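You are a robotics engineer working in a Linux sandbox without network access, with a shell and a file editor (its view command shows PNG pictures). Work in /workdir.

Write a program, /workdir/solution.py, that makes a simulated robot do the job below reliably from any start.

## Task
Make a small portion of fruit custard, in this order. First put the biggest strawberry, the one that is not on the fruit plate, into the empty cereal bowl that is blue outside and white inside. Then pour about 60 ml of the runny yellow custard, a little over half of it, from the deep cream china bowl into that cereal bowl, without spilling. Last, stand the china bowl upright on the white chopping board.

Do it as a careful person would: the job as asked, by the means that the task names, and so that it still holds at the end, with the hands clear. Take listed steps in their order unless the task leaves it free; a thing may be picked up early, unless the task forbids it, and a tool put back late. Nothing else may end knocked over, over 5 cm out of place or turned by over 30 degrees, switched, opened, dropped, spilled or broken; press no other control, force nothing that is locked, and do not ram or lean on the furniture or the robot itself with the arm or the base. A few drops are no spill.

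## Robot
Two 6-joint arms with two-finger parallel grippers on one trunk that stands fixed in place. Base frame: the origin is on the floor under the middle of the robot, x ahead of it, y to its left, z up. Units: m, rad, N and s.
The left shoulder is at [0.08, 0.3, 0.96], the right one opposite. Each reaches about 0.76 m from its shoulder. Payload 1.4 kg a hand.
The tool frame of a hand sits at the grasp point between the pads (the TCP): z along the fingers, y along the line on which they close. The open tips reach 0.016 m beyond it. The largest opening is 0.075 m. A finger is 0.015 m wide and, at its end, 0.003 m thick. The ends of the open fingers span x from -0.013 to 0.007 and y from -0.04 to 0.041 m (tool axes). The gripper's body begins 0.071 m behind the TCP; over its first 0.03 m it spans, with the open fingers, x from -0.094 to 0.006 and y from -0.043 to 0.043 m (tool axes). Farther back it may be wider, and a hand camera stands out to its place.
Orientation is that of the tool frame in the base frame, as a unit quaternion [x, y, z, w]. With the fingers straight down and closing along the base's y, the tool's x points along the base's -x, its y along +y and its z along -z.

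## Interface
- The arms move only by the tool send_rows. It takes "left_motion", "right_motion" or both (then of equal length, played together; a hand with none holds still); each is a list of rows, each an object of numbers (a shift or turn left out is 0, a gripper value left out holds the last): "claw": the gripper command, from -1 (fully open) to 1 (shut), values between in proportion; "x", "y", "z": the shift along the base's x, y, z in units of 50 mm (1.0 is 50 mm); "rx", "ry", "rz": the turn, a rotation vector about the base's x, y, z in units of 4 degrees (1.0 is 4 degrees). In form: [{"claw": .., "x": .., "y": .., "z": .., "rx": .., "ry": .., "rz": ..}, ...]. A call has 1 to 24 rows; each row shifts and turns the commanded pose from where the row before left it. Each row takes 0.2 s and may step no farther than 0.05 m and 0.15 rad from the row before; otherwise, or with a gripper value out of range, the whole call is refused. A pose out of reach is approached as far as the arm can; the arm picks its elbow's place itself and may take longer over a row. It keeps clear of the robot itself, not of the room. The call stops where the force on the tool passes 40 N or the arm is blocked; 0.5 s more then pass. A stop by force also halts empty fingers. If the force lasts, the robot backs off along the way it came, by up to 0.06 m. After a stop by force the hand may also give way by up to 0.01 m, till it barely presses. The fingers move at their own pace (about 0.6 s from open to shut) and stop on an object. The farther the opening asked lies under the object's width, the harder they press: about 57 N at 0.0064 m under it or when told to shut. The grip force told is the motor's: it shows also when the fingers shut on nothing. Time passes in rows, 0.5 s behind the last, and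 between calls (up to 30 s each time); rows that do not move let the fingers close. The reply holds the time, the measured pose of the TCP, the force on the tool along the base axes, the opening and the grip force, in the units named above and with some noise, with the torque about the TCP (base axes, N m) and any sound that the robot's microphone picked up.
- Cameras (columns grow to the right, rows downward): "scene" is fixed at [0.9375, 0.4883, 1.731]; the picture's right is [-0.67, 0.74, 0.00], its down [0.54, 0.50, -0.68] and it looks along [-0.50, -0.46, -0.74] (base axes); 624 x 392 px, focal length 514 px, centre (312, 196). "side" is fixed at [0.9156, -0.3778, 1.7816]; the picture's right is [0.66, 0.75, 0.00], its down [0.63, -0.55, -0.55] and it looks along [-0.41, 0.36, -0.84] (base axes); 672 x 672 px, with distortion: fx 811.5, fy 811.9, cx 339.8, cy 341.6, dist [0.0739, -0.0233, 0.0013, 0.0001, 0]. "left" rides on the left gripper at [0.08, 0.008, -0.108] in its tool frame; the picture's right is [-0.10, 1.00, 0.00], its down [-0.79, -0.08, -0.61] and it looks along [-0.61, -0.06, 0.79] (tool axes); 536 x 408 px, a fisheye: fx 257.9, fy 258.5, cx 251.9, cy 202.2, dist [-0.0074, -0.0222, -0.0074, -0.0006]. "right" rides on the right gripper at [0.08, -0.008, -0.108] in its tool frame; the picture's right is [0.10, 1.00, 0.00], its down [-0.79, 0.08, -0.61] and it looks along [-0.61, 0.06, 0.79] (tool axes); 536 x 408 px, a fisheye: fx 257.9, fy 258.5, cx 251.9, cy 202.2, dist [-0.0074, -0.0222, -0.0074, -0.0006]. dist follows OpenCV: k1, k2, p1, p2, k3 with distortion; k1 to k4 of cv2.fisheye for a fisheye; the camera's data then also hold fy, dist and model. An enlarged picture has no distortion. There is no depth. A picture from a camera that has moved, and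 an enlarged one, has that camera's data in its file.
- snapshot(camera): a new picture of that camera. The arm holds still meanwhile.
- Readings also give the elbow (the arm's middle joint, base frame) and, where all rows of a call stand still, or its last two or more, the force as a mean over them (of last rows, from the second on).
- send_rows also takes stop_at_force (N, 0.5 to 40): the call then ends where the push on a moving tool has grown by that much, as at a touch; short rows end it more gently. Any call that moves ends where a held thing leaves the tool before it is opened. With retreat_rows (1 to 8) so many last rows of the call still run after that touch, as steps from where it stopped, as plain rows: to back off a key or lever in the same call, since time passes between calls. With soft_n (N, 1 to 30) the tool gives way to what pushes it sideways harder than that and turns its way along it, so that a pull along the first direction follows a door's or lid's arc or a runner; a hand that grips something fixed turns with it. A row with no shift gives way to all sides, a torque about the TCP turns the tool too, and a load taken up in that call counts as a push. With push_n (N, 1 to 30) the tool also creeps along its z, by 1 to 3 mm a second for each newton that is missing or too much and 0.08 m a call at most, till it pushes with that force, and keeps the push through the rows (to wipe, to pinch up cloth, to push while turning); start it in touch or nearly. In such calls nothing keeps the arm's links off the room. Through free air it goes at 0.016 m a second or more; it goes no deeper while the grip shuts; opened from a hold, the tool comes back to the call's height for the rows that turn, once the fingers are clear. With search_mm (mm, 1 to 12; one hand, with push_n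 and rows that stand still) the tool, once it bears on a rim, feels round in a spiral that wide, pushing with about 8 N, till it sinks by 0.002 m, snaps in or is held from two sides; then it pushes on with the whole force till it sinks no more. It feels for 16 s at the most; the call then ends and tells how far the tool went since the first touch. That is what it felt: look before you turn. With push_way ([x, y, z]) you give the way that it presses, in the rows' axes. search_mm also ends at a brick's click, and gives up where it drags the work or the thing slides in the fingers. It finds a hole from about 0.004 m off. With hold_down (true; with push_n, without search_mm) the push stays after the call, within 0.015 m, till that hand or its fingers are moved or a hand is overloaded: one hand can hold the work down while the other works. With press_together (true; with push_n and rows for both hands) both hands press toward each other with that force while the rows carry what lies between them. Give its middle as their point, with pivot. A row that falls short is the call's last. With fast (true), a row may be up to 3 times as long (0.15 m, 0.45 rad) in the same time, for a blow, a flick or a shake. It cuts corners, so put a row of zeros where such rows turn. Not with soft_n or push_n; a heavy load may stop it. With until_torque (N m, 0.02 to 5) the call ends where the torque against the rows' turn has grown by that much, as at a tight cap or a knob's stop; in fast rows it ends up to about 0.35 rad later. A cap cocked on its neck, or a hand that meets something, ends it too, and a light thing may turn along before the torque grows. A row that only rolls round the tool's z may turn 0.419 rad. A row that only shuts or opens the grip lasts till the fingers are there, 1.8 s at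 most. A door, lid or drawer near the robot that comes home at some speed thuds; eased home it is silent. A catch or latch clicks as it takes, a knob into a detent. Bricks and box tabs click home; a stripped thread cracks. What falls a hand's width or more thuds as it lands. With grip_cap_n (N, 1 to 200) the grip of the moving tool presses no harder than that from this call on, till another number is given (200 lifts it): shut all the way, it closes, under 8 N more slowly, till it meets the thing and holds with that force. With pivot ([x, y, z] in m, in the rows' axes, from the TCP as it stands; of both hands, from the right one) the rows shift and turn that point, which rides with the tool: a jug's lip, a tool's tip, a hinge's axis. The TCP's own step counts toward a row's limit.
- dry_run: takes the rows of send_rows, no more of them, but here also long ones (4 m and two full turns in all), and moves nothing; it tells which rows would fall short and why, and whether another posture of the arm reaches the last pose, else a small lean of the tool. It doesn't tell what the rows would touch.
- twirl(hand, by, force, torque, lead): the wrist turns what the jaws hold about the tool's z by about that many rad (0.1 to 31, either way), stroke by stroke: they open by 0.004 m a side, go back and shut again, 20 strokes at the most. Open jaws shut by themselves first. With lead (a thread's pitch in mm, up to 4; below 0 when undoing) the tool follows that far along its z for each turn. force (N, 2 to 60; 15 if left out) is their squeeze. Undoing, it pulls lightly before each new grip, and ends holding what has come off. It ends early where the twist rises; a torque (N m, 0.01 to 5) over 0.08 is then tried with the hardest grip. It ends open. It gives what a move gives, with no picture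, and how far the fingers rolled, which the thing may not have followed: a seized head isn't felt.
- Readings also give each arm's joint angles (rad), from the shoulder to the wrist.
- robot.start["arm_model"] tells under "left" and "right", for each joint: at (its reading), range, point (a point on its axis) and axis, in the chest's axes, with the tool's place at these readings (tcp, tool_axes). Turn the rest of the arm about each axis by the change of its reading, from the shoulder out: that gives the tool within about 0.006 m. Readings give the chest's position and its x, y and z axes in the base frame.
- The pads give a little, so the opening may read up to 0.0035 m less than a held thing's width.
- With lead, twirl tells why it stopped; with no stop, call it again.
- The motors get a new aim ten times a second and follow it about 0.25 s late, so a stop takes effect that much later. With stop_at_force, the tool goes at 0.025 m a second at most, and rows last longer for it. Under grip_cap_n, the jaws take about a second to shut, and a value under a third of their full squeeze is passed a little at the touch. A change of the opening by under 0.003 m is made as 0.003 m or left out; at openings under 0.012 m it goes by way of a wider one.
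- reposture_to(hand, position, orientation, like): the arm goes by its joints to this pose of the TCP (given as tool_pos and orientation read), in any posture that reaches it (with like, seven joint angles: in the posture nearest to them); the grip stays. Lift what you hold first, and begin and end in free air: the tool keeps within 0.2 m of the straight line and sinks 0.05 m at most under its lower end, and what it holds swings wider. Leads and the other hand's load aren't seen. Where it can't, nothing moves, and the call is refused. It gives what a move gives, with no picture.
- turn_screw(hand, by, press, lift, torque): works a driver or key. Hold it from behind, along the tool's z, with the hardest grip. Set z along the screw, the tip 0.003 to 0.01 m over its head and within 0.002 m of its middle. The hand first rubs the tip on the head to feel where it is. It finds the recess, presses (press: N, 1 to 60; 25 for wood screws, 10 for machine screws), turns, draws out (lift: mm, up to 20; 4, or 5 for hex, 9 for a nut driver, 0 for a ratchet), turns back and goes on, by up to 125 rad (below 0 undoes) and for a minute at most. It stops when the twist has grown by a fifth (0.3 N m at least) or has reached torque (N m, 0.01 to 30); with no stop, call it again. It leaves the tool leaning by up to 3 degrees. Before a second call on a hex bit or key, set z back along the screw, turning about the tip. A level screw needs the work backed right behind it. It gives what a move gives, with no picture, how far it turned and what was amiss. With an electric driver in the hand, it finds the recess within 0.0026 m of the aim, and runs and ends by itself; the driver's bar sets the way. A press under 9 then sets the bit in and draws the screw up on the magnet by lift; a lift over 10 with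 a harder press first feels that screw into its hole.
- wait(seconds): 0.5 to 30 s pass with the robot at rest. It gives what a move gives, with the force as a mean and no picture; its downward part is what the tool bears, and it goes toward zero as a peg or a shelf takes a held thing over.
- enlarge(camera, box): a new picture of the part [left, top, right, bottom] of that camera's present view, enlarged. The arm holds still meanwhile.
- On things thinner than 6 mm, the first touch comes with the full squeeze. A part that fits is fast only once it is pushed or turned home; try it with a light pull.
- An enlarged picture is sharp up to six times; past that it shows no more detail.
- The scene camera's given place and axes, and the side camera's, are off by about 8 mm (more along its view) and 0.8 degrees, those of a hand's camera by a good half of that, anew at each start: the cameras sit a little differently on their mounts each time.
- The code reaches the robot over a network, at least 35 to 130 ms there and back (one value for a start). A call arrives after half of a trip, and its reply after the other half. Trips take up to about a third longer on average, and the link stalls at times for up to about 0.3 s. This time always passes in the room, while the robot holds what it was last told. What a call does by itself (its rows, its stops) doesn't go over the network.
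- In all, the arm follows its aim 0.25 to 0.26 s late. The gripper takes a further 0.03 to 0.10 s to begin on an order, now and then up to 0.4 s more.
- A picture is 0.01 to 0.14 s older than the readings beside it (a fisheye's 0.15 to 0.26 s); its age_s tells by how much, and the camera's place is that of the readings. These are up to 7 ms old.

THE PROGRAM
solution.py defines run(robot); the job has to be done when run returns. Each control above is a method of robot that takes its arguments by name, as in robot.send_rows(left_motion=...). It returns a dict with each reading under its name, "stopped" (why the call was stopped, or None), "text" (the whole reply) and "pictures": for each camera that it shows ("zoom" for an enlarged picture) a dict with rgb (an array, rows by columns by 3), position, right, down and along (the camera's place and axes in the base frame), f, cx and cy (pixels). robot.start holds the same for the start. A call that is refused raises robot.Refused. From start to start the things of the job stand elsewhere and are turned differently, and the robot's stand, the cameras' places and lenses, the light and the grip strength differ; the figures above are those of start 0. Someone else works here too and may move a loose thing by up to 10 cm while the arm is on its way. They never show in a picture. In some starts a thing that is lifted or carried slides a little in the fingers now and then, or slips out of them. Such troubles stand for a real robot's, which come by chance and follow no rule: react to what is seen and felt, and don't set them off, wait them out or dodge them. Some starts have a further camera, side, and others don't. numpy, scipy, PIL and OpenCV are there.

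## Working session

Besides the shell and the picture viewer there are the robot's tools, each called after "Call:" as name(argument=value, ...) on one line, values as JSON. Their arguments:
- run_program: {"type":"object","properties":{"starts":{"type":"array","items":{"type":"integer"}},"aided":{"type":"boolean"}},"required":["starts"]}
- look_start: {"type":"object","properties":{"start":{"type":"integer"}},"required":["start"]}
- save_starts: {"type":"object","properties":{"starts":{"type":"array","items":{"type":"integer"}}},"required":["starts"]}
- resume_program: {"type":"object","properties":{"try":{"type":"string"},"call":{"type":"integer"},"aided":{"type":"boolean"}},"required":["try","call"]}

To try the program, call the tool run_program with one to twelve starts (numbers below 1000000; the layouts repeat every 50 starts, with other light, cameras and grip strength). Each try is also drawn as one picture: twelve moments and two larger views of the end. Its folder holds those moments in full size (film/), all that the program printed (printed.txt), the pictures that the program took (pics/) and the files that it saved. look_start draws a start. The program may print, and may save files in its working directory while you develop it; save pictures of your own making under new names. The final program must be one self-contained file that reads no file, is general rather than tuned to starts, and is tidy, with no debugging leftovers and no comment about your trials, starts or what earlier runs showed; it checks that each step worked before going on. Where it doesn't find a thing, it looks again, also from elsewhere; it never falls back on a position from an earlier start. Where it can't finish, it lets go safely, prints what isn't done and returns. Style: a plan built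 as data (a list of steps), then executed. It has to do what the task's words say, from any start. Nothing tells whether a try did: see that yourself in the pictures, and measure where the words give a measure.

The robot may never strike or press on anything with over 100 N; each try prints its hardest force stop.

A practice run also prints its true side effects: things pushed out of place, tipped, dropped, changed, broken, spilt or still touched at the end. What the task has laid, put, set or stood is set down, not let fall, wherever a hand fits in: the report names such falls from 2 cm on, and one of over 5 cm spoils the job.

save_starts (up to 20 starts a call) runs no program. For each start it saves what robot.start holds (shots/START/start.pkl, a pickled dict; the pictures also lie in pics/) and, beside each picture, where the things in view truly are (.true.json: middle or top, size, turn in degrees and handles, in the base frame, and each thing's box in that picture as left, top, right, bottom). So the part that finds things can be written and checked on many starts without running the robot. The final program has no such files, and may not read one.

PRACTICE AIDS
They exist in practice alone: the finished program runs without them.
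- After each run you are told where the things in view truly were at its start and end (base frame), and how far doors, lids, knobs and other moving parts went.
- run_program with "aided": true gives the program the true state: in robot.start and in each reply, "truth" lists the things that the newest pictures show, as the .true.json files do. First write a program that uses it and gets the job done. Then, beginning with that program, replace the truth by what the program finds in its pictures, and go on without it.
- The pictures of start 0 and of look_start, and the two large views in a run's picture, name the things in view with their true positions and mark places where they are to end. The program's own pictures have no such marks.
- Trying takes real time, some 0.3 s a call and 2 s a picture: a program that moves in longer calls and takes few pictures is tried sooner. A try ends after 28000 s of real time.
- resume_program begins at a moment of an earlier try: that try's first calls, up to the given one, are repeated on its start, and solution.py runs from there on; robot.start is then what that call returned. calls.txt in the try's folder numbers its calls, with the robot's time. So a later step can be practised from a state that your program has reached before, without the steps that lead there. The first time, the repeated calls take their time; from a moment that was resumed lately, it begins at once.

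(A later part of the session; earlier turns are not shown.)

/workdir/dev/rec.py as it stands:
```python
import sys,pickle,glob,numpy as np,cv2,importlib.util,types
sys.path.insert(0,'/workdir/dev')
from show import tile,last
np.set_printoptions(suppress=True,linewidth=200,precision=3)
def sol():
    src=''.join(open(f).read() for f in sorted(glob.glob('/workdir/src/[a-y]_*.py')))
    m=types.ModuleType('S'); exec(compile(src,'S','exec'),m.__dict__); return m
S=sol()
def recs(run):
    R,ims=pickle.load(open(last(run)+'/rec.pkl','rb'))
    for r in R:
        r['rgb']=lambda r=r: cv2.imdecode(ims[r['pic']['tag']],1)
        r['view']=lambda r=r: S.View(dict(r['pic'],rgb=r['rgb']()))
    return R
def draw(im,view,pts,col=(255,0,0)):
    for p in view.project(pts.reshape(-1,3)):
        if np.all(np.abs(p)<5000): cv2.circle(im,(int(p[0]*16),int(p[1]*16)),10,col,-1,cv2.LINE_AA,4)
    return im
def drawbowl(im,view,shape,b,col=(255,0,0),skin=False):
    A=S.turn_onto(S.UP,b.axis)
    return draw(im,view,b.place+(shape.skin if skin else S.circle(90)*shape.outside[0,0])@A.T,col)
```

View /workdir/dev/m1.png

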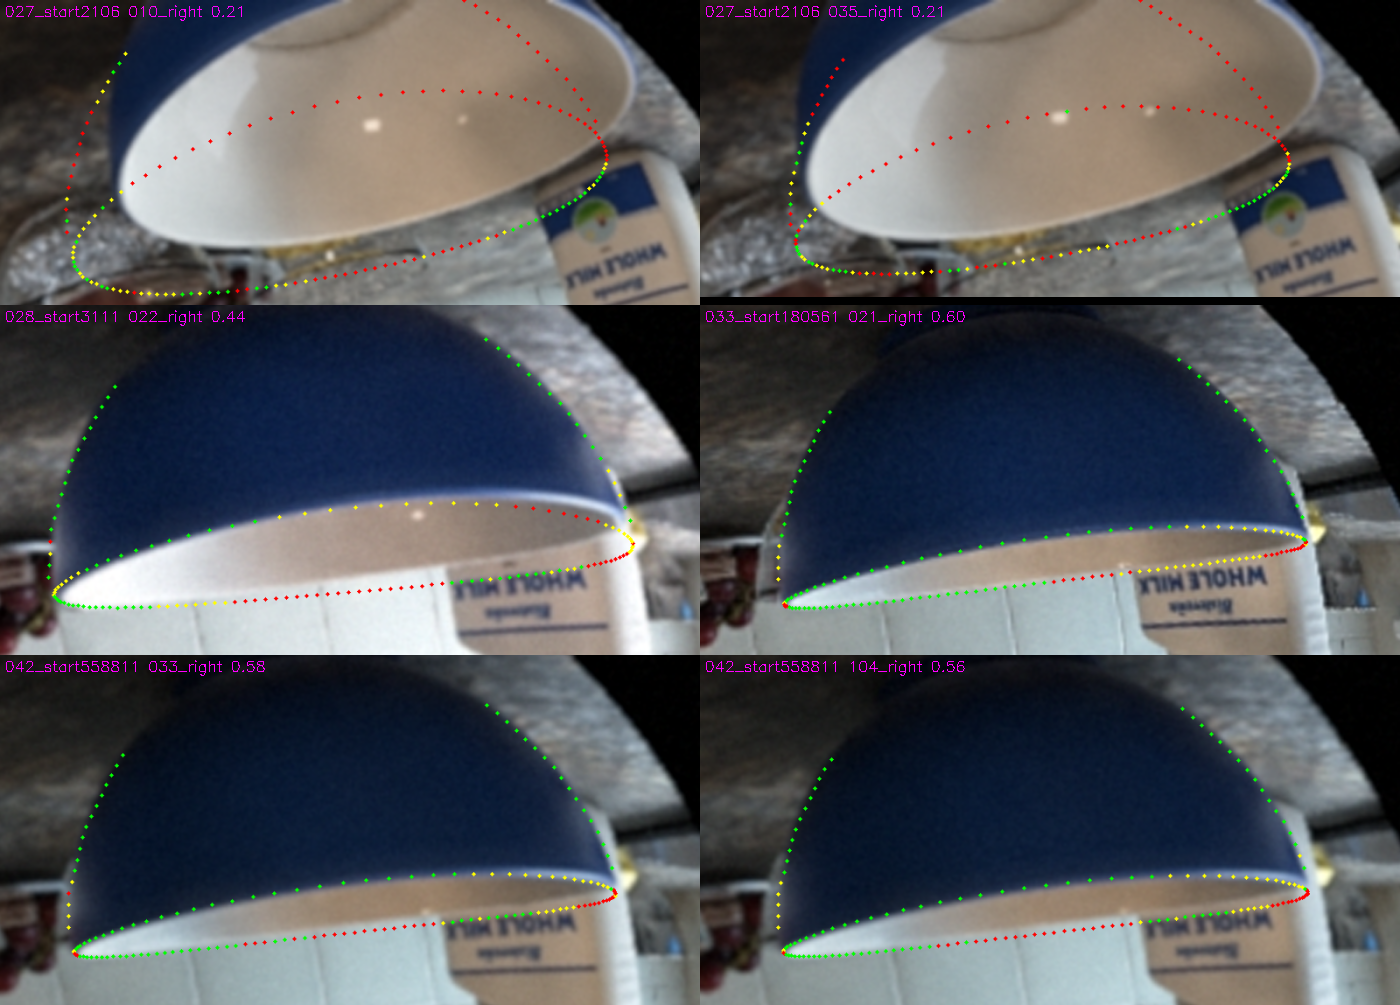

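```bash
cd /workdir; ls; wc -l src/*.py; cat src/b_vision.py
```

```text
dev
pics
runs
shots
solution.py
src
start0
  136 src/a_head.py
  353 src/b_vision.py
  239 src/c_arm.py
  205 src/d_poses.py
  583 src/e_job.py
  107 src/z_debug.py
 1623 total

# ---------------------------------------------------------------- pictures

class View:
    """A picture with its camera and the colour measures that the finders use."""

    def __init__(self, picture):
        self.position = np.array(picture["position"], float)
        axes = np.column_stack([picture["right"], picture["down"], picture["along"]])
        self.axes = Rotation.from_matrix(axes).as_matrix()
        self.focal = np.array([picture["f"], picture.get("fy", picture["f"])])
        self.centre = np.array([picture["cx"], picture["cy"]]) - 0.5
        self.model, self.dist = picture.get("model"), picture.get("dist")
        self.size = np.array(picture["rgb"].shape[1::-1])
        rgb = cv2.GaussianBlur(picture["rgb"].astype(np.float32), (0, 0), 0.8)
        red, green, blue = np.moveaxis(rgb, -1, 0)
        self.log = np.log(rgb + 10)
        self.light = np.log(red + 10)
        self.yellow = (np.minimum(red, green) - blue) / ((red + green) / 2 + 10)
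        self.red = (red - np.maximum(green, blue)) / (red + 10)
        self.blue = (blue - np.maximum(red, 0.7 * green)) / (blue + 10)

    def turn_about(self, point, turn):
        self.position = point + turn @ (self.position - point)
        self.axes = turn @ self.axes

    def project(self, points):
        local = (np.asarray(points, float) - self.position) @ self.axes
        across, ahead = local[..., :2], local[..., 2:]
        k = self.dist
        if self.model == "fisheye":
            angle = np.arctan2(np.linalg.norm(across, axis=-1, keepdims=True), ahead)
            s = np.minimum(angle ** 2, 1.7)
            plane = unit(across) * angle * (1 + s * (k[0] + s * (k[1] + s * (k[2] + s * k[3]))))
            plane = np.where(angle > 1.1, 10.0, plane)
        else:
            plane = across / np.maximum(ahead, 1e-3)
            if self.model:
                s = np.minimum(np.sum(plane ** 2, axis=-1, keepdims=True), 1)
                plane = plane * (1 + s * (k[0] + s * (k[1] + s * k[4])))
        return plane * self.focal + self.centre

    def shows(self, points, margin=2):
        pixels = self.project(points)
        return np.all((pixels >= margin) & (pixels < self.size - margin), axis=-1)

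    @staticmethod
    def read(channel, pixels):
        """The channel at an array of pixels; not a number outside the picture."""
        table = np.clip(pixels.reshape(-1, pixels.shape[-2], 2), -99, 9999).astype(np.float32)
        values = cv2.remap(channel, table[..., 0], table[..., 1], cv2.INTER_LINEAR,
                           borderMode=cv2.BORDER_CONSTANT, borderValue=(np.nan,) * 4)
        return values.reshape(pixels.shape[:-1] + channel.shape[2:])


CELL = 0.004
WORK_AREA = np.stack(np.meshgrid(np.arange(0.20, 0.92, CELL), np.arange(-0.70, 0.70, CELL), [0.0],
                                 indexing="ij"), axis=-1)[:, :, 0]
SHOULDERS = np.array([[0.08, 0.3, 0.96], [0.08, -0.3, 0.96]])
FROM_SHOULDER = np.min([flat_distance(WORK_AREA, s) for s in SHOULDERS], axis=0)


def masked_mean(values, kernel, least=0.5):
    """Mean of a top-down map under a kernel; not a number where too little of it is in view."""
    kernel = kernel.astype(np.float32) / kernel.sum()
    seen = np.isfinite(values).astype(np.float32)
    total, share = (cv2.filter2D(m, -1, kernel, borderType=cv2.BORDER_CONSTANT)
                    for m in (np.nan_to_num(values), seen))
    return np.where(share > least, total / np.maximum(share, 1e-3), np.nan)


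def ring_mean(values, inner, outer):
    steps = np.arange(-int(outer / CELL) - 1, int(outer / CELL) + 2) * CELL
    distance = np.hypot(*np.meshgrid(steps, steps))
    return masked_mean(values, (distance >= inner) & (distance <= outer))


def best_spots(view, score_at, height, allowed, count):
    """The best-scoring separate places on a top-down map of the picture at that height."""
    scores = score_at(view.project(WORK_AREA + UP * height))
    scores = np.where(allowed & np.isfinite(scores), scores, 0)
    spots = []
    while len(spots) < count and scores.max() > 0:
        spots.append(WORK_AREA[np.unravel_index(scores.argmax(), scores.shape)] + UP * height)
        scores[flat_distance(WORK_AREA, spots[-1]) < 0.05] = 0
    return spots


def find_edges(view, channel, points, next_points, middle, reach):
    """For points on an outline: the nearest strong edge in the picture, its normal and its strength."""
    pixels = view.project(points)
    along = unit(view.project(next_points) - pixels)
    normals = np.column_stack([along[:, 1], -along[:, 0]])
    normals *= np.sign(np.sum((pixels - view.project(middle)) * normals, axis=1, keepdims=True))
    steps = np.arange(-np.ceil(reach) - 1, np.ceil(reach) + 1.1, 0.5)
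    profile = view.read(channel, pixels[:, None] + steps[:, None] * normals[:, None])
    drop = np.nan_to_num(profile[:, :-4] - profile[:, 4:])
    if drop.ndim == 3:
        drop = np.linalg.norm(drop * [0.7, 0.7, 0.4], axis=-1)
    steps = steps[2:-2]
    peak = np.clip((drop * np.exp(-0.5 * (steps / steps[-1]) ** 2)).argmax(axis=1), 1, len(steps) - 2)
    before, top, after = (drop[np.arange(len(drop)), peak + k] for k in (-1, 0, 1))
    shift = steps[peak] + 0.25 * np.clip((before - after) / np.minimum(before - 2 * top + after, -1e-6), -2, 2)
    return pixels + shift[:, None] * normals, normals, top


def fit_outline(view, shape, outlines, start, reaches, tilt_doubt):
    """Move a bowl's model until its outlines lie on edges in the picture.

    outlines(eye) gives (channel, points, next points) in the bowl's frame for a camera at eye.
    The tilt is bounded, since a rim looks the same when it is tilted over to the other side of the camera.
    """
    upright = turn_onto(UP, start.axis)
    x, limits = np.concatenate([start.place, [0, 0]]), np.array([np.inf] * 3 + [0.4] * 2)

    def frame(x):
        return upright @ rot([x[3], x[4], 0])

    for reach in reaches:
        rim, axes = x[:3], frame(x)
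        scale = np.ptp(view.project(rim + circle(16) * shape.radius @ axes.T), axis=0).max() / (2 * shape.radius)
        if not view.shows(rim, -50) or scale > 1e4:
            return Seen(start.place, start.axis, 0.0)
        parts = [(points, *find_edges(view, channel, rim + points @ axes.T, rim + onward @ axes.T,
                                      rim + points.mean(axis=0) @ axes.T, max(reach * scale, 2.5)))
                 for channel, points, onward in outlines((view.position - rim) @ axes) if len(points) > 5]
        model, found, normals, strength = (np.concatenate(column) for column in zip(*parts))
        weight = np.clip(strength / 0.15, 0, 1)

        def misses(x):
            return np.sum((view.project(x[:3] + model @ frame(x).T) - found) * normals, axis=1)

        softness = max(0.6, reach * scale / 6)
        x = least_squares(
            lambda x: np.concatenate([softness * np.arctan(misses(x) / softness) * weight, x[3:] / tilt_doubt]),
            x, x_scale=[0.01, 0.01, 0.01, 0.1, 0.1], bounds=(-limits, limits), max_nfev=20).x
    confirmed = (np.abs(misses(x)) < max(1.0, 0.0007 * scale)) & (strength > 0.05)
    return Seen(x[:3], frame(x)[:, 2], confirmed.mean())


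def rim_crossing(eye, points):
    """How far from a bowl's axis the lines of sight to points pass the plane of its rim."""
    return np.linalg.norm(points[..., :2] + (eye - points)[..., :2]
                          * (-points[..., 2:] / (eye[2] - points[..., 2:])), axis=-1)


def silhouette(shape, eye):
    """Points along the outline that a bowl shows to a camera at eye, and points just after them."""
    sight = (shape.skin - eye) @ turn_onto(UP, unit(-eye))
    flat = sight[:, :2] / sight[:, 2:]
    hull = cv2.convexHull(flat.astype(np.float32), returnPoints=False)[:, 0]
    hull = np.append(hull, hull[0])
    length = np.concatenate([[0], np.cumsum(np.linalg.norm(np.diff(flat[hull], axis=0), axis=1))])
    marks = np.linspace(0, length[-1], 120, endpoint=False)
    return [np.column_stack([np.interp(m, length, c) for c in shape.skin[hull].T])
            for m in (marks, marks + length[-1] / 500)]


def fit_cereal(view, start, reaches):
    """Fit the cereal bowl by its white rim and, where it is seen from the side, by its blue flanks."""
    rim = circle(120) * CEREAL.outside[0, 0] - UP * 0.0004

    def outlines(eye):
        points, onward = silhouette(CEREAL, eye)
        flanks = (-0.047 < points[:, 2]) & (points[:, 2] < -0.004) & (angle_between(eye, UP) > 60 * DEG)
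        return [(view.light, rim, np.roll(rim, -1, axis=0)), (view.blue, points[flanks], onward[flanks])]

    return fit_outline(view, CEREAL, outlines, start, reaches, tilt_doubt=0.15)


def fit_china(view, start, reaches, millilitres):
    """Fit the china bowl by its silhouette and by the part of its rim that has custard behind it."""
    level = CHINA.level_of(millilitres)
    lip = circle(120) * CHINA.inside[0, 0] + UP * CHINA.inside[0, 1]

    def outlines(eye):
        behind = lip + (lip - eye) * (level - lip[0, 2]) / min(lip[0, 2] - eye[2], -1e-4)
        edged = flat_distance(behind, 0) < CHINA.inner_radius(level) - 0.005
        return [(view.log, *silhouette(CHINA, eye)), (view.yellow, lip[edged], np.roll(lip, -1, axis=0)[edged])]

    return fit_outline(view, CHINA, outlines, start, reaches, tilt_doubt=0.1)


def custard_in(view, shape, bowl, up):
    """Millilitres under the level line at which a bowl's inner wall turns yellow; None without such a line."""
    axes = turn_onto(UP, bowl.axis)
    wall = circle(120) * shape.inner_radius(shape.levels)[:, None, None] + UP * shape.levels[:, None, None]
    in_sight = rim_crossing((view.position - bowl.place) @ axes, wall) < shape.inside[0, 0] - 0.003
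    yellow = np.where(in_sight, view.read(view.yellow, view.project(bowl.place + wall @ axes.T)), np.nan)
    height = wall @ (up @ axes)
    step = np.clip(yellow[:-12] - yellow[12:], -0.3, 0.3)
    usable = np.isfinite(step) & (height[12:] - height[:-12] > 0.0005)
    borders = np.arange(-0.07, 0, 0.0002)
    total, count = (np.histogram(height[6:-6][usable], borders, weights=w)[0] for w in (step[usable], None))
    line = total / np.maximum(count, 50)
    if line.max() < 0.04:
        return None
    weight = np.maximum(line - 0.6 * line.max(), 0) * (np.abs(np.arange(len(line)) - line.argmax()) <= 6)
    return shape.millilitres(np.average(borders[1:] - 0.0001, weights=weight), angle_between(bowl.axis, up))


def search_area(near, limit):
    return FROM_SHOULDER < limit if near is None else flat_distance(WORK_AREA, near) < 0.15


def upright_bowls(view, score, fit, reaches, height, sunk, near, limit):
    """Bowls fitted where one is expected, else at the best spots for a score that looks that far sunk under the rim.

    The expected place is also tried with the short reaches alone, which clutter behind the bowl cannot lead astray.
    """
    def plausible(bowl):
        in_place = (bowl.support > 0.66 and flat_distance(SHOULDERS, bowl.place).min() < limit if near is None
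                    else bowl.support > 0.55 and flat_distance(bowl.place, near) < 0.18)
        return in_place and angle_between(bowl.axis, UP) < 20 * DEG and abs(bowl.place[2] - height) < 0.08

    bowls = [] if near is None else [fit(Seen(near, UP, 0), reaches[first:]) for first in (0, 2)]
    if all(bowl.support < 0.7 for bowl in filter(plausible, bowls)):
        bowls += [fit(Seen(spot + UP * sunk, UP, 0), reaches) for z in height - sunk + np.array([-0.015, 0, 0.015])
                  for spot in best_spots(view, score, z, search_area(near, limit), 2)]
    return sorted(filter(plausible, bowls), key=lambda bowl: -bowl.support)


def find_cereal(view, near=None):
    """The bowl that is white inside and blue outside."""
    def score(pixels):
        light, blue = view.read(view.light, pixels), np.clip(view.read(view.blue, pixels) - 0.1, 0, 0.3)
        paler = np.minimum(ring_mean(light, 0.058, 0.071), ring_mean(light, 0, 0.058) + 0.3)
        bluer = ring_mean(blue, 0.075, 0.092) - 2 * ring_mean(blue, 0, 0.072)
        return paler - ring_mean(light, 0.078, 0.092) + 12 * bluer

    def blue_outside(bowl):
        points = bowl.place + CEREAL.skin
        in_sight = (rim_crossing(view.position - bowl.place, CEREAL.skin) > CEREAL.radius + 0.002) & view.shows(points)
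        blue = view.read(view.blue, view.project(points))[in_sight]
        return np.mean(blue > 0.15) > 0.25 if len(blue) > 20 else bowl.support > 0.7

    bowls = upright_bowls(view, score, partial(fit_cereal, view), (0.016, 0.010, 0.005, 0.003, 0.002),
                          CEREAL_Z, 0, near, limit=0.84)
    return next(filter(blue_outside, bowls), None)


def find_china(view, near=None, millilitres=FILLING_ML):
    """The cream bowl with custard in it. Where it is expected, the custard may be hidden or glare."""
    def score(pixels):
        yellow = np.clip(view.read(view.yellow, pixels), 0, 0.6)
        pool = sum(ring_mean(yellow, 0, radius) for radius in (0.02, 0.032, 0.044)) / 3
        return pool - 0.5 * np.maximum(ring_mean(yellow, 0.060, 0.076), 0.2)

    def is_china(bowl):
        pool = bowl.place + circle(40) * np.linspace(0, 0.04, 9)[:, None, None]
        return (np.mean(view.read(view.yellow, view.project(pool)) > 0.3) > 0.12
                or near is not None and np.linalg.norm(bowl.place - near) < 0.035 and bowl.support > 0.65)

    bowls = upright_bowls(view, score, partial(fit_china, view, millilitres=millilitres),
                          (0.010, 0.007, 0.004, 0.002, 0.0015),
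                          CHINA_Z if near is None else near[2], -CHINA.level_of(millilitres) / 2, near, limit=0.70)
    return next(filter(is_china, bowls), None)


def berry_in(view, cereal):
    inside = cereal.place + circle(40) * np.linspace(0.005, 0.045, 9)[:, None, None] + UP * (CEREAL.floor + 0.025)
    return np.mean(view.read(view.red, view.project(inside)) > 0.35) > 0.03


def red_blob(view, spot):
    """Direction and apparent radius (rad) of the red patch that the camera sees at spot."""
    sight = spot - view.position
    steps = np.linspace(-1, 1, 121) * 2.6 * BERRY_RADIUS / np.linalg.norm(sight)
    frame = turn_onto(UP, unit(sight))
    rays = np.stack(np.meshgrid(steps, steps, [1.0]), axis=-1)[:, :, 0] @ frame.T
    red = np.nan_to_num(view.read(view.red, view.project(view.position + rays)))
    redness = red / max(np.percentile(red[45:76, 45:76], 85), 0.45)
    core = cv2.morphologyEx((redness > 0.62).astype(np.uint8), cv2.MORPH_OPEN, np.ones((5, 5), np.uint8))
    contours = cv2.findContours(core, cv2.RETR_EXTERNAL, cv2.CHAIN_APPROX_NONE)[0]
    if not contours:
        return None
    # The outline also takes in the thin red edge that the leaves cut off from the core.
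    middle, radius = cv2.minEnclosingCircle(max(contours, key=cv2.contourArea))
    points = cv2.findNonZero((redness > 0.54).astype(np.uint8))
    moments = cv2.moments(cv2.convexHull(points[np.linalg.norm(points[:, 0] - middle, axis=1) < 1.15 * radius]))
    x, y = (np.interp(moments[m] / moments["m00"], np.arange(121), steps) for m in ("m10", "m01"))
    return unit(frame @ [x, y, 1]), np.sqrt(moments["m00"] / np.pi) * (steps[1] - steps[0])


def find_berry(view, near=None):
    """The strawberry that lies by itself on the counter; its distance follows from its height and size."""
    def score(pixels):
        red = np.clip((view.read(view.red, pixels) - 0.3) / 0.2, 0, 1)
        return ring_mean(red, 0, 0.016) - 4 * ring_mean(red, 0.040, 0.075) - 0.3

    for spot in best_spots(view, score, BERRY_Z, search_area(near, 0.70), 3):
        blob = red_blob(view, spot)
        if blob is None:
            continue
        ray, radius = blob
        by_size, by_height = BERRY_RADIUS / np.sin(radius), (BERRY_Z - view.position[2]) / ray[2]
        if 0.7 < by_size / by_height < 1.4:
            weights = [(0.04 * by_size) ** -2, (0.005 / ray[2]) ** -2]
            return Seen(view.position + ray * np.average([by_size, by_height], weights=weights), UP, 1.0)
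    return None


def find_board(view, near=None):
    """The chopping board: an even, pale rectangle of its size, with nothing of the kind around it.

    A poor likeness, as of a board that is half hidden, counts only where the board is expected.
    """
    pixels = view.project(WORK_AREA + UP * BOARD_Z)
    light, tinted = view.read(view.log[..., 1].copy(), pixels), np.abs(view.read(view.yellow, pixels))
    rough = np.minimum(np.abs(light - cv2.medianBlur(np.nan_to_num(light), 5)), 0.06)
    pale = np.clip(light - np.nanpercentile(light, 50) - 0.2, -0.3, 0.5) - 8 * rough - np.maximum(tinted - 0.15, 0)
    pale = np.nan_to_num(pale).astype(np.float32)
    x, y = np.meshgrid(*[np.arange(-52, 53) * CELL] * 2, indexing="ij")
    yaws = np.arange(0, 180, 3) * DEG

    def likeness(yaw):
        beyond = np.maximum(np.abs(x * np.cos(yaw) + y * np.sin(yaw)) - BOARD_SIZE[0] / 2,
                            np.abs(y * np.cos(yaw) - x * np.sin(yaw)) - BOARD_SIZE[1] / 2)
        inside, border, around, farther = (band / np.float32(band.sum()) for band in (
            (low <= beyond) & (beyond < high) for low, high in ((-1, 0), (-0.015, 0), (0, 0.015), (0.005, 0.02))))
        return (cv2.filter2D(pale, -1, inside + border - around, borderType=cv2.BORDER_CONSTANT)
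                - 4.7 * cv2.filter2D(np.clip(pale, 0, 0.3), -1, farther, borderType=cv2.BORDER_CONSTANT))

    scores, least = np.array([likeness(yaw) for yaw in yaws]) * search_area(near, 0.72), 0.5
    if near is not None and scores.max() < least:
        scores, least = scores * (flat_distance(WORK_AREA, near) < 0.02), 0.1
    turn, row, column = np.unravel_index(scores.argmax(), scores.shape)
    board = Seen(WORK_AREA[row, column] + UP * BOARD_Z, heading(yaws[turn]), scores.max())
    return board if board.support > least else None


def fingertip_pixel(view, guess, outward, slant):
    """The tip of a dark finger that rises from the picture's lower edge, searched around guess."""
    pixels = np.stack(np.meshgrid(*[np.arange(-25, 25.1, 0.5)] * 2), axis=-1) + guess
    share = np.linspace(0, 1, 8)[:, None]
    edges = [(np.zeros((4, 2)), [0, -1]),
             ([-3 * outward, 4] + share * [30 * slant, 30], [-outward, 0]),
             ([2 * outward, 1] + share * [18 * outward + 26 * slant, 25], [0.8 * outward, -0.6])]
    light = view.log.mean(axis=-1)
    contrast = sum(np.clip(view.read(light, pixels + point + 2 * np.array(normal))
                           - view.read(light, pixels + point - 2 * np.array(normal)), -1, 0.5)
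                   for points, normal in edges for point in points)
    return pixels[np.unravel_index(np.nanargmax(contrast), contrast.shape)]


def camera_offset(view, position, axes):
    """How far a hand camera sits from its stated place (tool axes), told by the open fingertips."""
    tips = position + np.array([[0.0064, -0.039, 0.0153], [0.0064, 0.039, 0.0153]]) @ axes.T
    slant = -axes[:, 0] @ view.axes[:, 0]
    seen = [fingertip_pixel(view, guess, outward, slant) for guess, outward in zip(view.project(tips), (-1, 1))]
    fit = least_squares(lambda shift: np.append(view.project(tips - axes @ shift) - seen, shift / 0.005),
                        np.zeros(3), x_scale=0.001)
    return fit.x if np.abs(fit.fun).max() < 3.5 else np.zeros(3)
```

```bash
cd /workdir; cat src/a_head.py; cat dev/t74.py; cat dev/t76.py
```

```text
"""Fruit custard: strawberry into the cereal bowl, 60 ml of custard over it, china bowl onto the board.

The fixed cameras tell roughly where things are. The hand cameras measure each thing against the
hand just before it is touched, and the left one reads the custard's level between short pours.
"""
from collections import namedtuple
from contextlib import contextmanager, suppress
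from functools import partial

import cv2
import numpy as np
from scipy.ndimage import map_coordinates
from scipy.optimize import least_squares
from scipy.spatial.transform import Rotation

UP = np.array([0.0, 0.0, 1.0])
DEG = np.pi / 180

PORTION_ML = 60.0
FILLING_ML = 110.0
BERRY_RADIUS = 0.018
BOARD_SIZE = np.array([0.30, 0.20])
BOARD_DOUBT = 0.04

# Heights of the counter, the board's top, the strawberry's middle and the two rims.
COUNTER_Z = 0.900
BOARD_Z = COUNTER_Z + 0.012
BERRY_Z = COUNTER_Z + BERRY_RADIUS
CHINA_Z = COUNTER_Z + 0.051
CEREAL_Z = COUNTER_Z + 0.068


class Trouble(Exception):
    """A step did not work; it may be tried again."""


class OutOfReach(Trouble):
    """No pose of the hand does what is wanted."""


# ---------------------------------------------------------------- geometry

def unit(v):
    v = np.asarray(v, float)
    return v / np.maximum(np.linalg.norm(v, axis=-1, keepdims=True), 1e-12)


def rot(vector):
    return Rotation.from_rotvec(vector).as_matrix()


def rotvec(matrix):
    return Rotation.from_matrix(matrix).as_rotvec()


def angle_between(a, b):
    return np.arctan2(np.linalg.norm(np.cross(a, b), axis=-1), np.sum(a * b, axis=-1))


def turn_onto(a, b):
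    """The shortest turn that takes direction a onto direction b."""
    return rot(unit(np.cross(a, b)) * angle_between(a, b))


def heading(angle):
    angle = np.asarray(angle, float)
    return np.stack([np.cos(angle), np.sin(angle), np.zeros_like(angle)], axis=-1)


def circle(count):
    return heading(np.arange(count) * 2 * np.pi / count)


def flat_distance(a, b):
    return np.linalg.norm((np.asarray(a) - b)[..., :2], axis=-1)


def at_height(point, z):
    return np.array([point[0], point[1], z])


def grid(*axes):
    """All combinations of the given values, one array per axis."""
    return [a.ravel() for a in np.meshgrid(*axes, indexing="ij")]


class BowlShape:
    """A round bowl. Profiles are (radius, height) in mm from the middle of the rim, top down."""

    def __init__(self, outside, inside):
        self.outside = np.array(outside) / 1000
        self.inside = np.array(inside) / 1000
        self.radius = self.outside[:, 0].max()
        self.height = -self.outside[-1, 1]
        self.floor = self.inside[-1, 1]
        self.levels = np.arange(self.floor, self.inside[0, 1], 0.0001)
        self.volumes = np.cumsum(np.pi * self.inner_radius(self.levels) ** 2) * 0.0001 * 1e6
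        self.skin = np.concatenate([circle(72) * r + UP * z for r, z in self.outside])
        outline = np.concatenate([[[0, self.floor]], self.inside[::-1], self.outside])
        start, run = outline[:-1], np.diff(outline, axis=0)
        offset = np.column_stack(grid(np.arange(120), np.arange(-80, 40)))[:, None] / 1000 - start
        share = np.clip(np.sum(offset * run, axis=-1) / np.sum(run * run, axis=-1), 0, 1)
        self.gaps = np.linalg.norm(offset - share[..., None] * run, axis=-1).min(axis=-1).reshape(120, 120)

    def inner_radius(self, level):
        return np.interp(level, self.inside[::-1, 1], self.inside[::-1, 0])

    def millilitres(self, level, tilt):
        """What the bowl holds, tilted, up to a level that is measured from the middle of its rim."""
        radii = self.inner_radius(self.levels)
        wet = np.clip((level - self.levels * np.cos(tilt)) / (radii * np.sin(tilt) + 1e-6), -1, 1)
        return np.sum(radii ** 2 * (np.arccos(-wet) + wet * np.sqrt(1 - wet ** 2))) * 0.0001 * 1e6

    def level_of(self, millilitres):
        return float(np.interp(millilitres, self.volumes, self.levels))

    def gap(self, points):
        """Distance from the wall (true up to 4 cm) of points that are given from the middle of the rim."""
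        cells = [1000 * np.hypot(points[..., 0], points[..., 1]), 1000 * points[..., 2] + 80]
        return map_coordinates(self.gaps, cells, order=1, mode="nearest")


CHINA = BowlShape(
    outside=[(53.4, 0), (54.8, -1.3), (54.3, -5), (53.2, -10), (52, -15), (50.3, -20), (48.3, -25),
             (46, -30), (43.2, -35), (39.6, -40), (34.5, -45), (27, -51)],
    inside=[(51.5, -1), (49.5, -10), (47.5, -16), (45.2, -21.4), (43.6, -25), (41.1, -30), (38, -35),
            (33.5, -40), (25, -44.5)])
CEREAL = BowlShape(
    outside=[(73.8, 0), (75, -2), (72.5, -15), (66, -30), (56, -45), (37, -61), (36, -68)],
    inside=[(72, -1), (69, -15), (62.5, -30), (53.5, -43.7), (48.6, -48.5), (43.8, -52.6), (38.5, -57),
            (33, -61.2)])
BERRY_LUMP = BowlShape(outside=[(10, 20), (21, 8), (21, -17)], inside=[(9, 19), (1, 18)])

# A thing as seen. For a bowl: the middle of its rim and its axis. For the board: the middle of its top
# and the way of its long side. support tells how well the picture bears it out.
Seen = namedtuple("Seen", "place axis support")
# regression of the bowl finders against recorded results: t74.py finder cams stride
import sys; sys.path.insert(0,'dev')
from t72 import *
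import time
f=sys.argv[1]; cams=sys.argv[2].split(','); stride=int(sys.argv[3]); pats=sys.argv[4].split(',') if len(sys.argv)>4 else ('02[6-9]*','0[3-9]*')
rows=[]; t0=time.time()
for i,r in enumerate(each(f,pats,cams)):
    if i%stride and r['out'] is not None and r['out'][2]>0.7: continue
    v=r['view'](); b=getattr(S,f)(v,*r['args']); o=r['out'] and S.Seen(*r['out'])
    t=r['truth'][0]; t=None if t is None else t+S.UP*(0.034 if f=='find_cereal' else 0.025)
    d=lambda b: 'None' if b is None else 'err %s tilt %.1f sup %.2f'%(((b.place-t)*1000).round() if t is not None else '',S.angle_between(b.axis,S.UP)/S.DEG,b.support)
    if (b is None)!=(o is None) or b is not None and (np.linalg.norm(b.place-o.place)>0.004 or S.angle_between(b.axis,o.axis)>2*S.DEG): print(r['run'][:3],r['run'][9:],r['pic']['tag'],'OLD',d(o),'NEW',d(b),flush=True)
    if b is not None and o is not None: rows.append((np.linalg.norm(b.place-o.place)*1000,S.angle_between(b.axis,o.axis)/S.DEG,b.support-o.support))
print(len(rows),'pct 10/50/90 of (mm, deg, dsupport)',np.percentile(rows,[10,50,90],axis=0).T.round(2).tolist(),'%.0fs'%(time.time()-t0))
import sys; sys.path.insert(0,'dev')
from rec import *
R=pickle.load(open('/tmp/shallow.pkl','rb'))
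res={'rim_near':[],'rim_far':[],'flank':[]}
sel=[r for r in R if r[0][4:] in('start558811','start180561','start2106','start3111') ]
ims=[];lab=[]
for run,tag,pic,near,out,t in sel:
    if (run[:3],tag[:3]) not in(('042','033'),('042','104'),('033','021'),('027','035'),('028','022'),('027','010')): continue
    v=S.View(pic); b=S.fit_cereal(v,S.Seen(near,S.UP,0),(0.016,0.010,0.005,0.003,0.002))
    A=S.turn_onto(S.UP,b.axis); eye=(v.position-b.place)@A
    im=cv2.resize(pic['rgb'],None,fx=3,fy=3,interpolation=cv2.INTER_CUBIC)
    rim=S.circle(120)*S.CEREAL.outside[0,0]-S.UP*0.0004; p,q=S.silhouette(S.CEREAL,eye); k=(p[:,2]>-0.047)&(p[:,2]<-0.004)
    for ch,P,Q in((v.light,rim,np.roll(rim,-1,0)),(v.blue,p[k],q[k])):
        W=b.place+P@A.T; f,n,st=S.find_edges(v,ch,W,b.place+Q@A.T,b.place+P.mean(0)@A.T,3)
        m=np.sum((v.project(W)-f)*n,axis=1)
        for w,mm,s in zip(v.project(W),m,st): cv2.circle(im,tuple(int(x) for x in (w+0.5)*3),2,(255,0,0) if s<0.05 else (0,255,0) if abs(mm)<1.1 else (255,255,0),-1)
    c=(v.project(b.place)*3).astype(int); x0=max(c[0]-400,0); ims.append(im[max(c[1]-300,0):c[1]+100,x0:x0+800]); lab.append('%s %s %.2f'%(run,tag,b.support))
tile(ims,2,700,labels=lab)
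```

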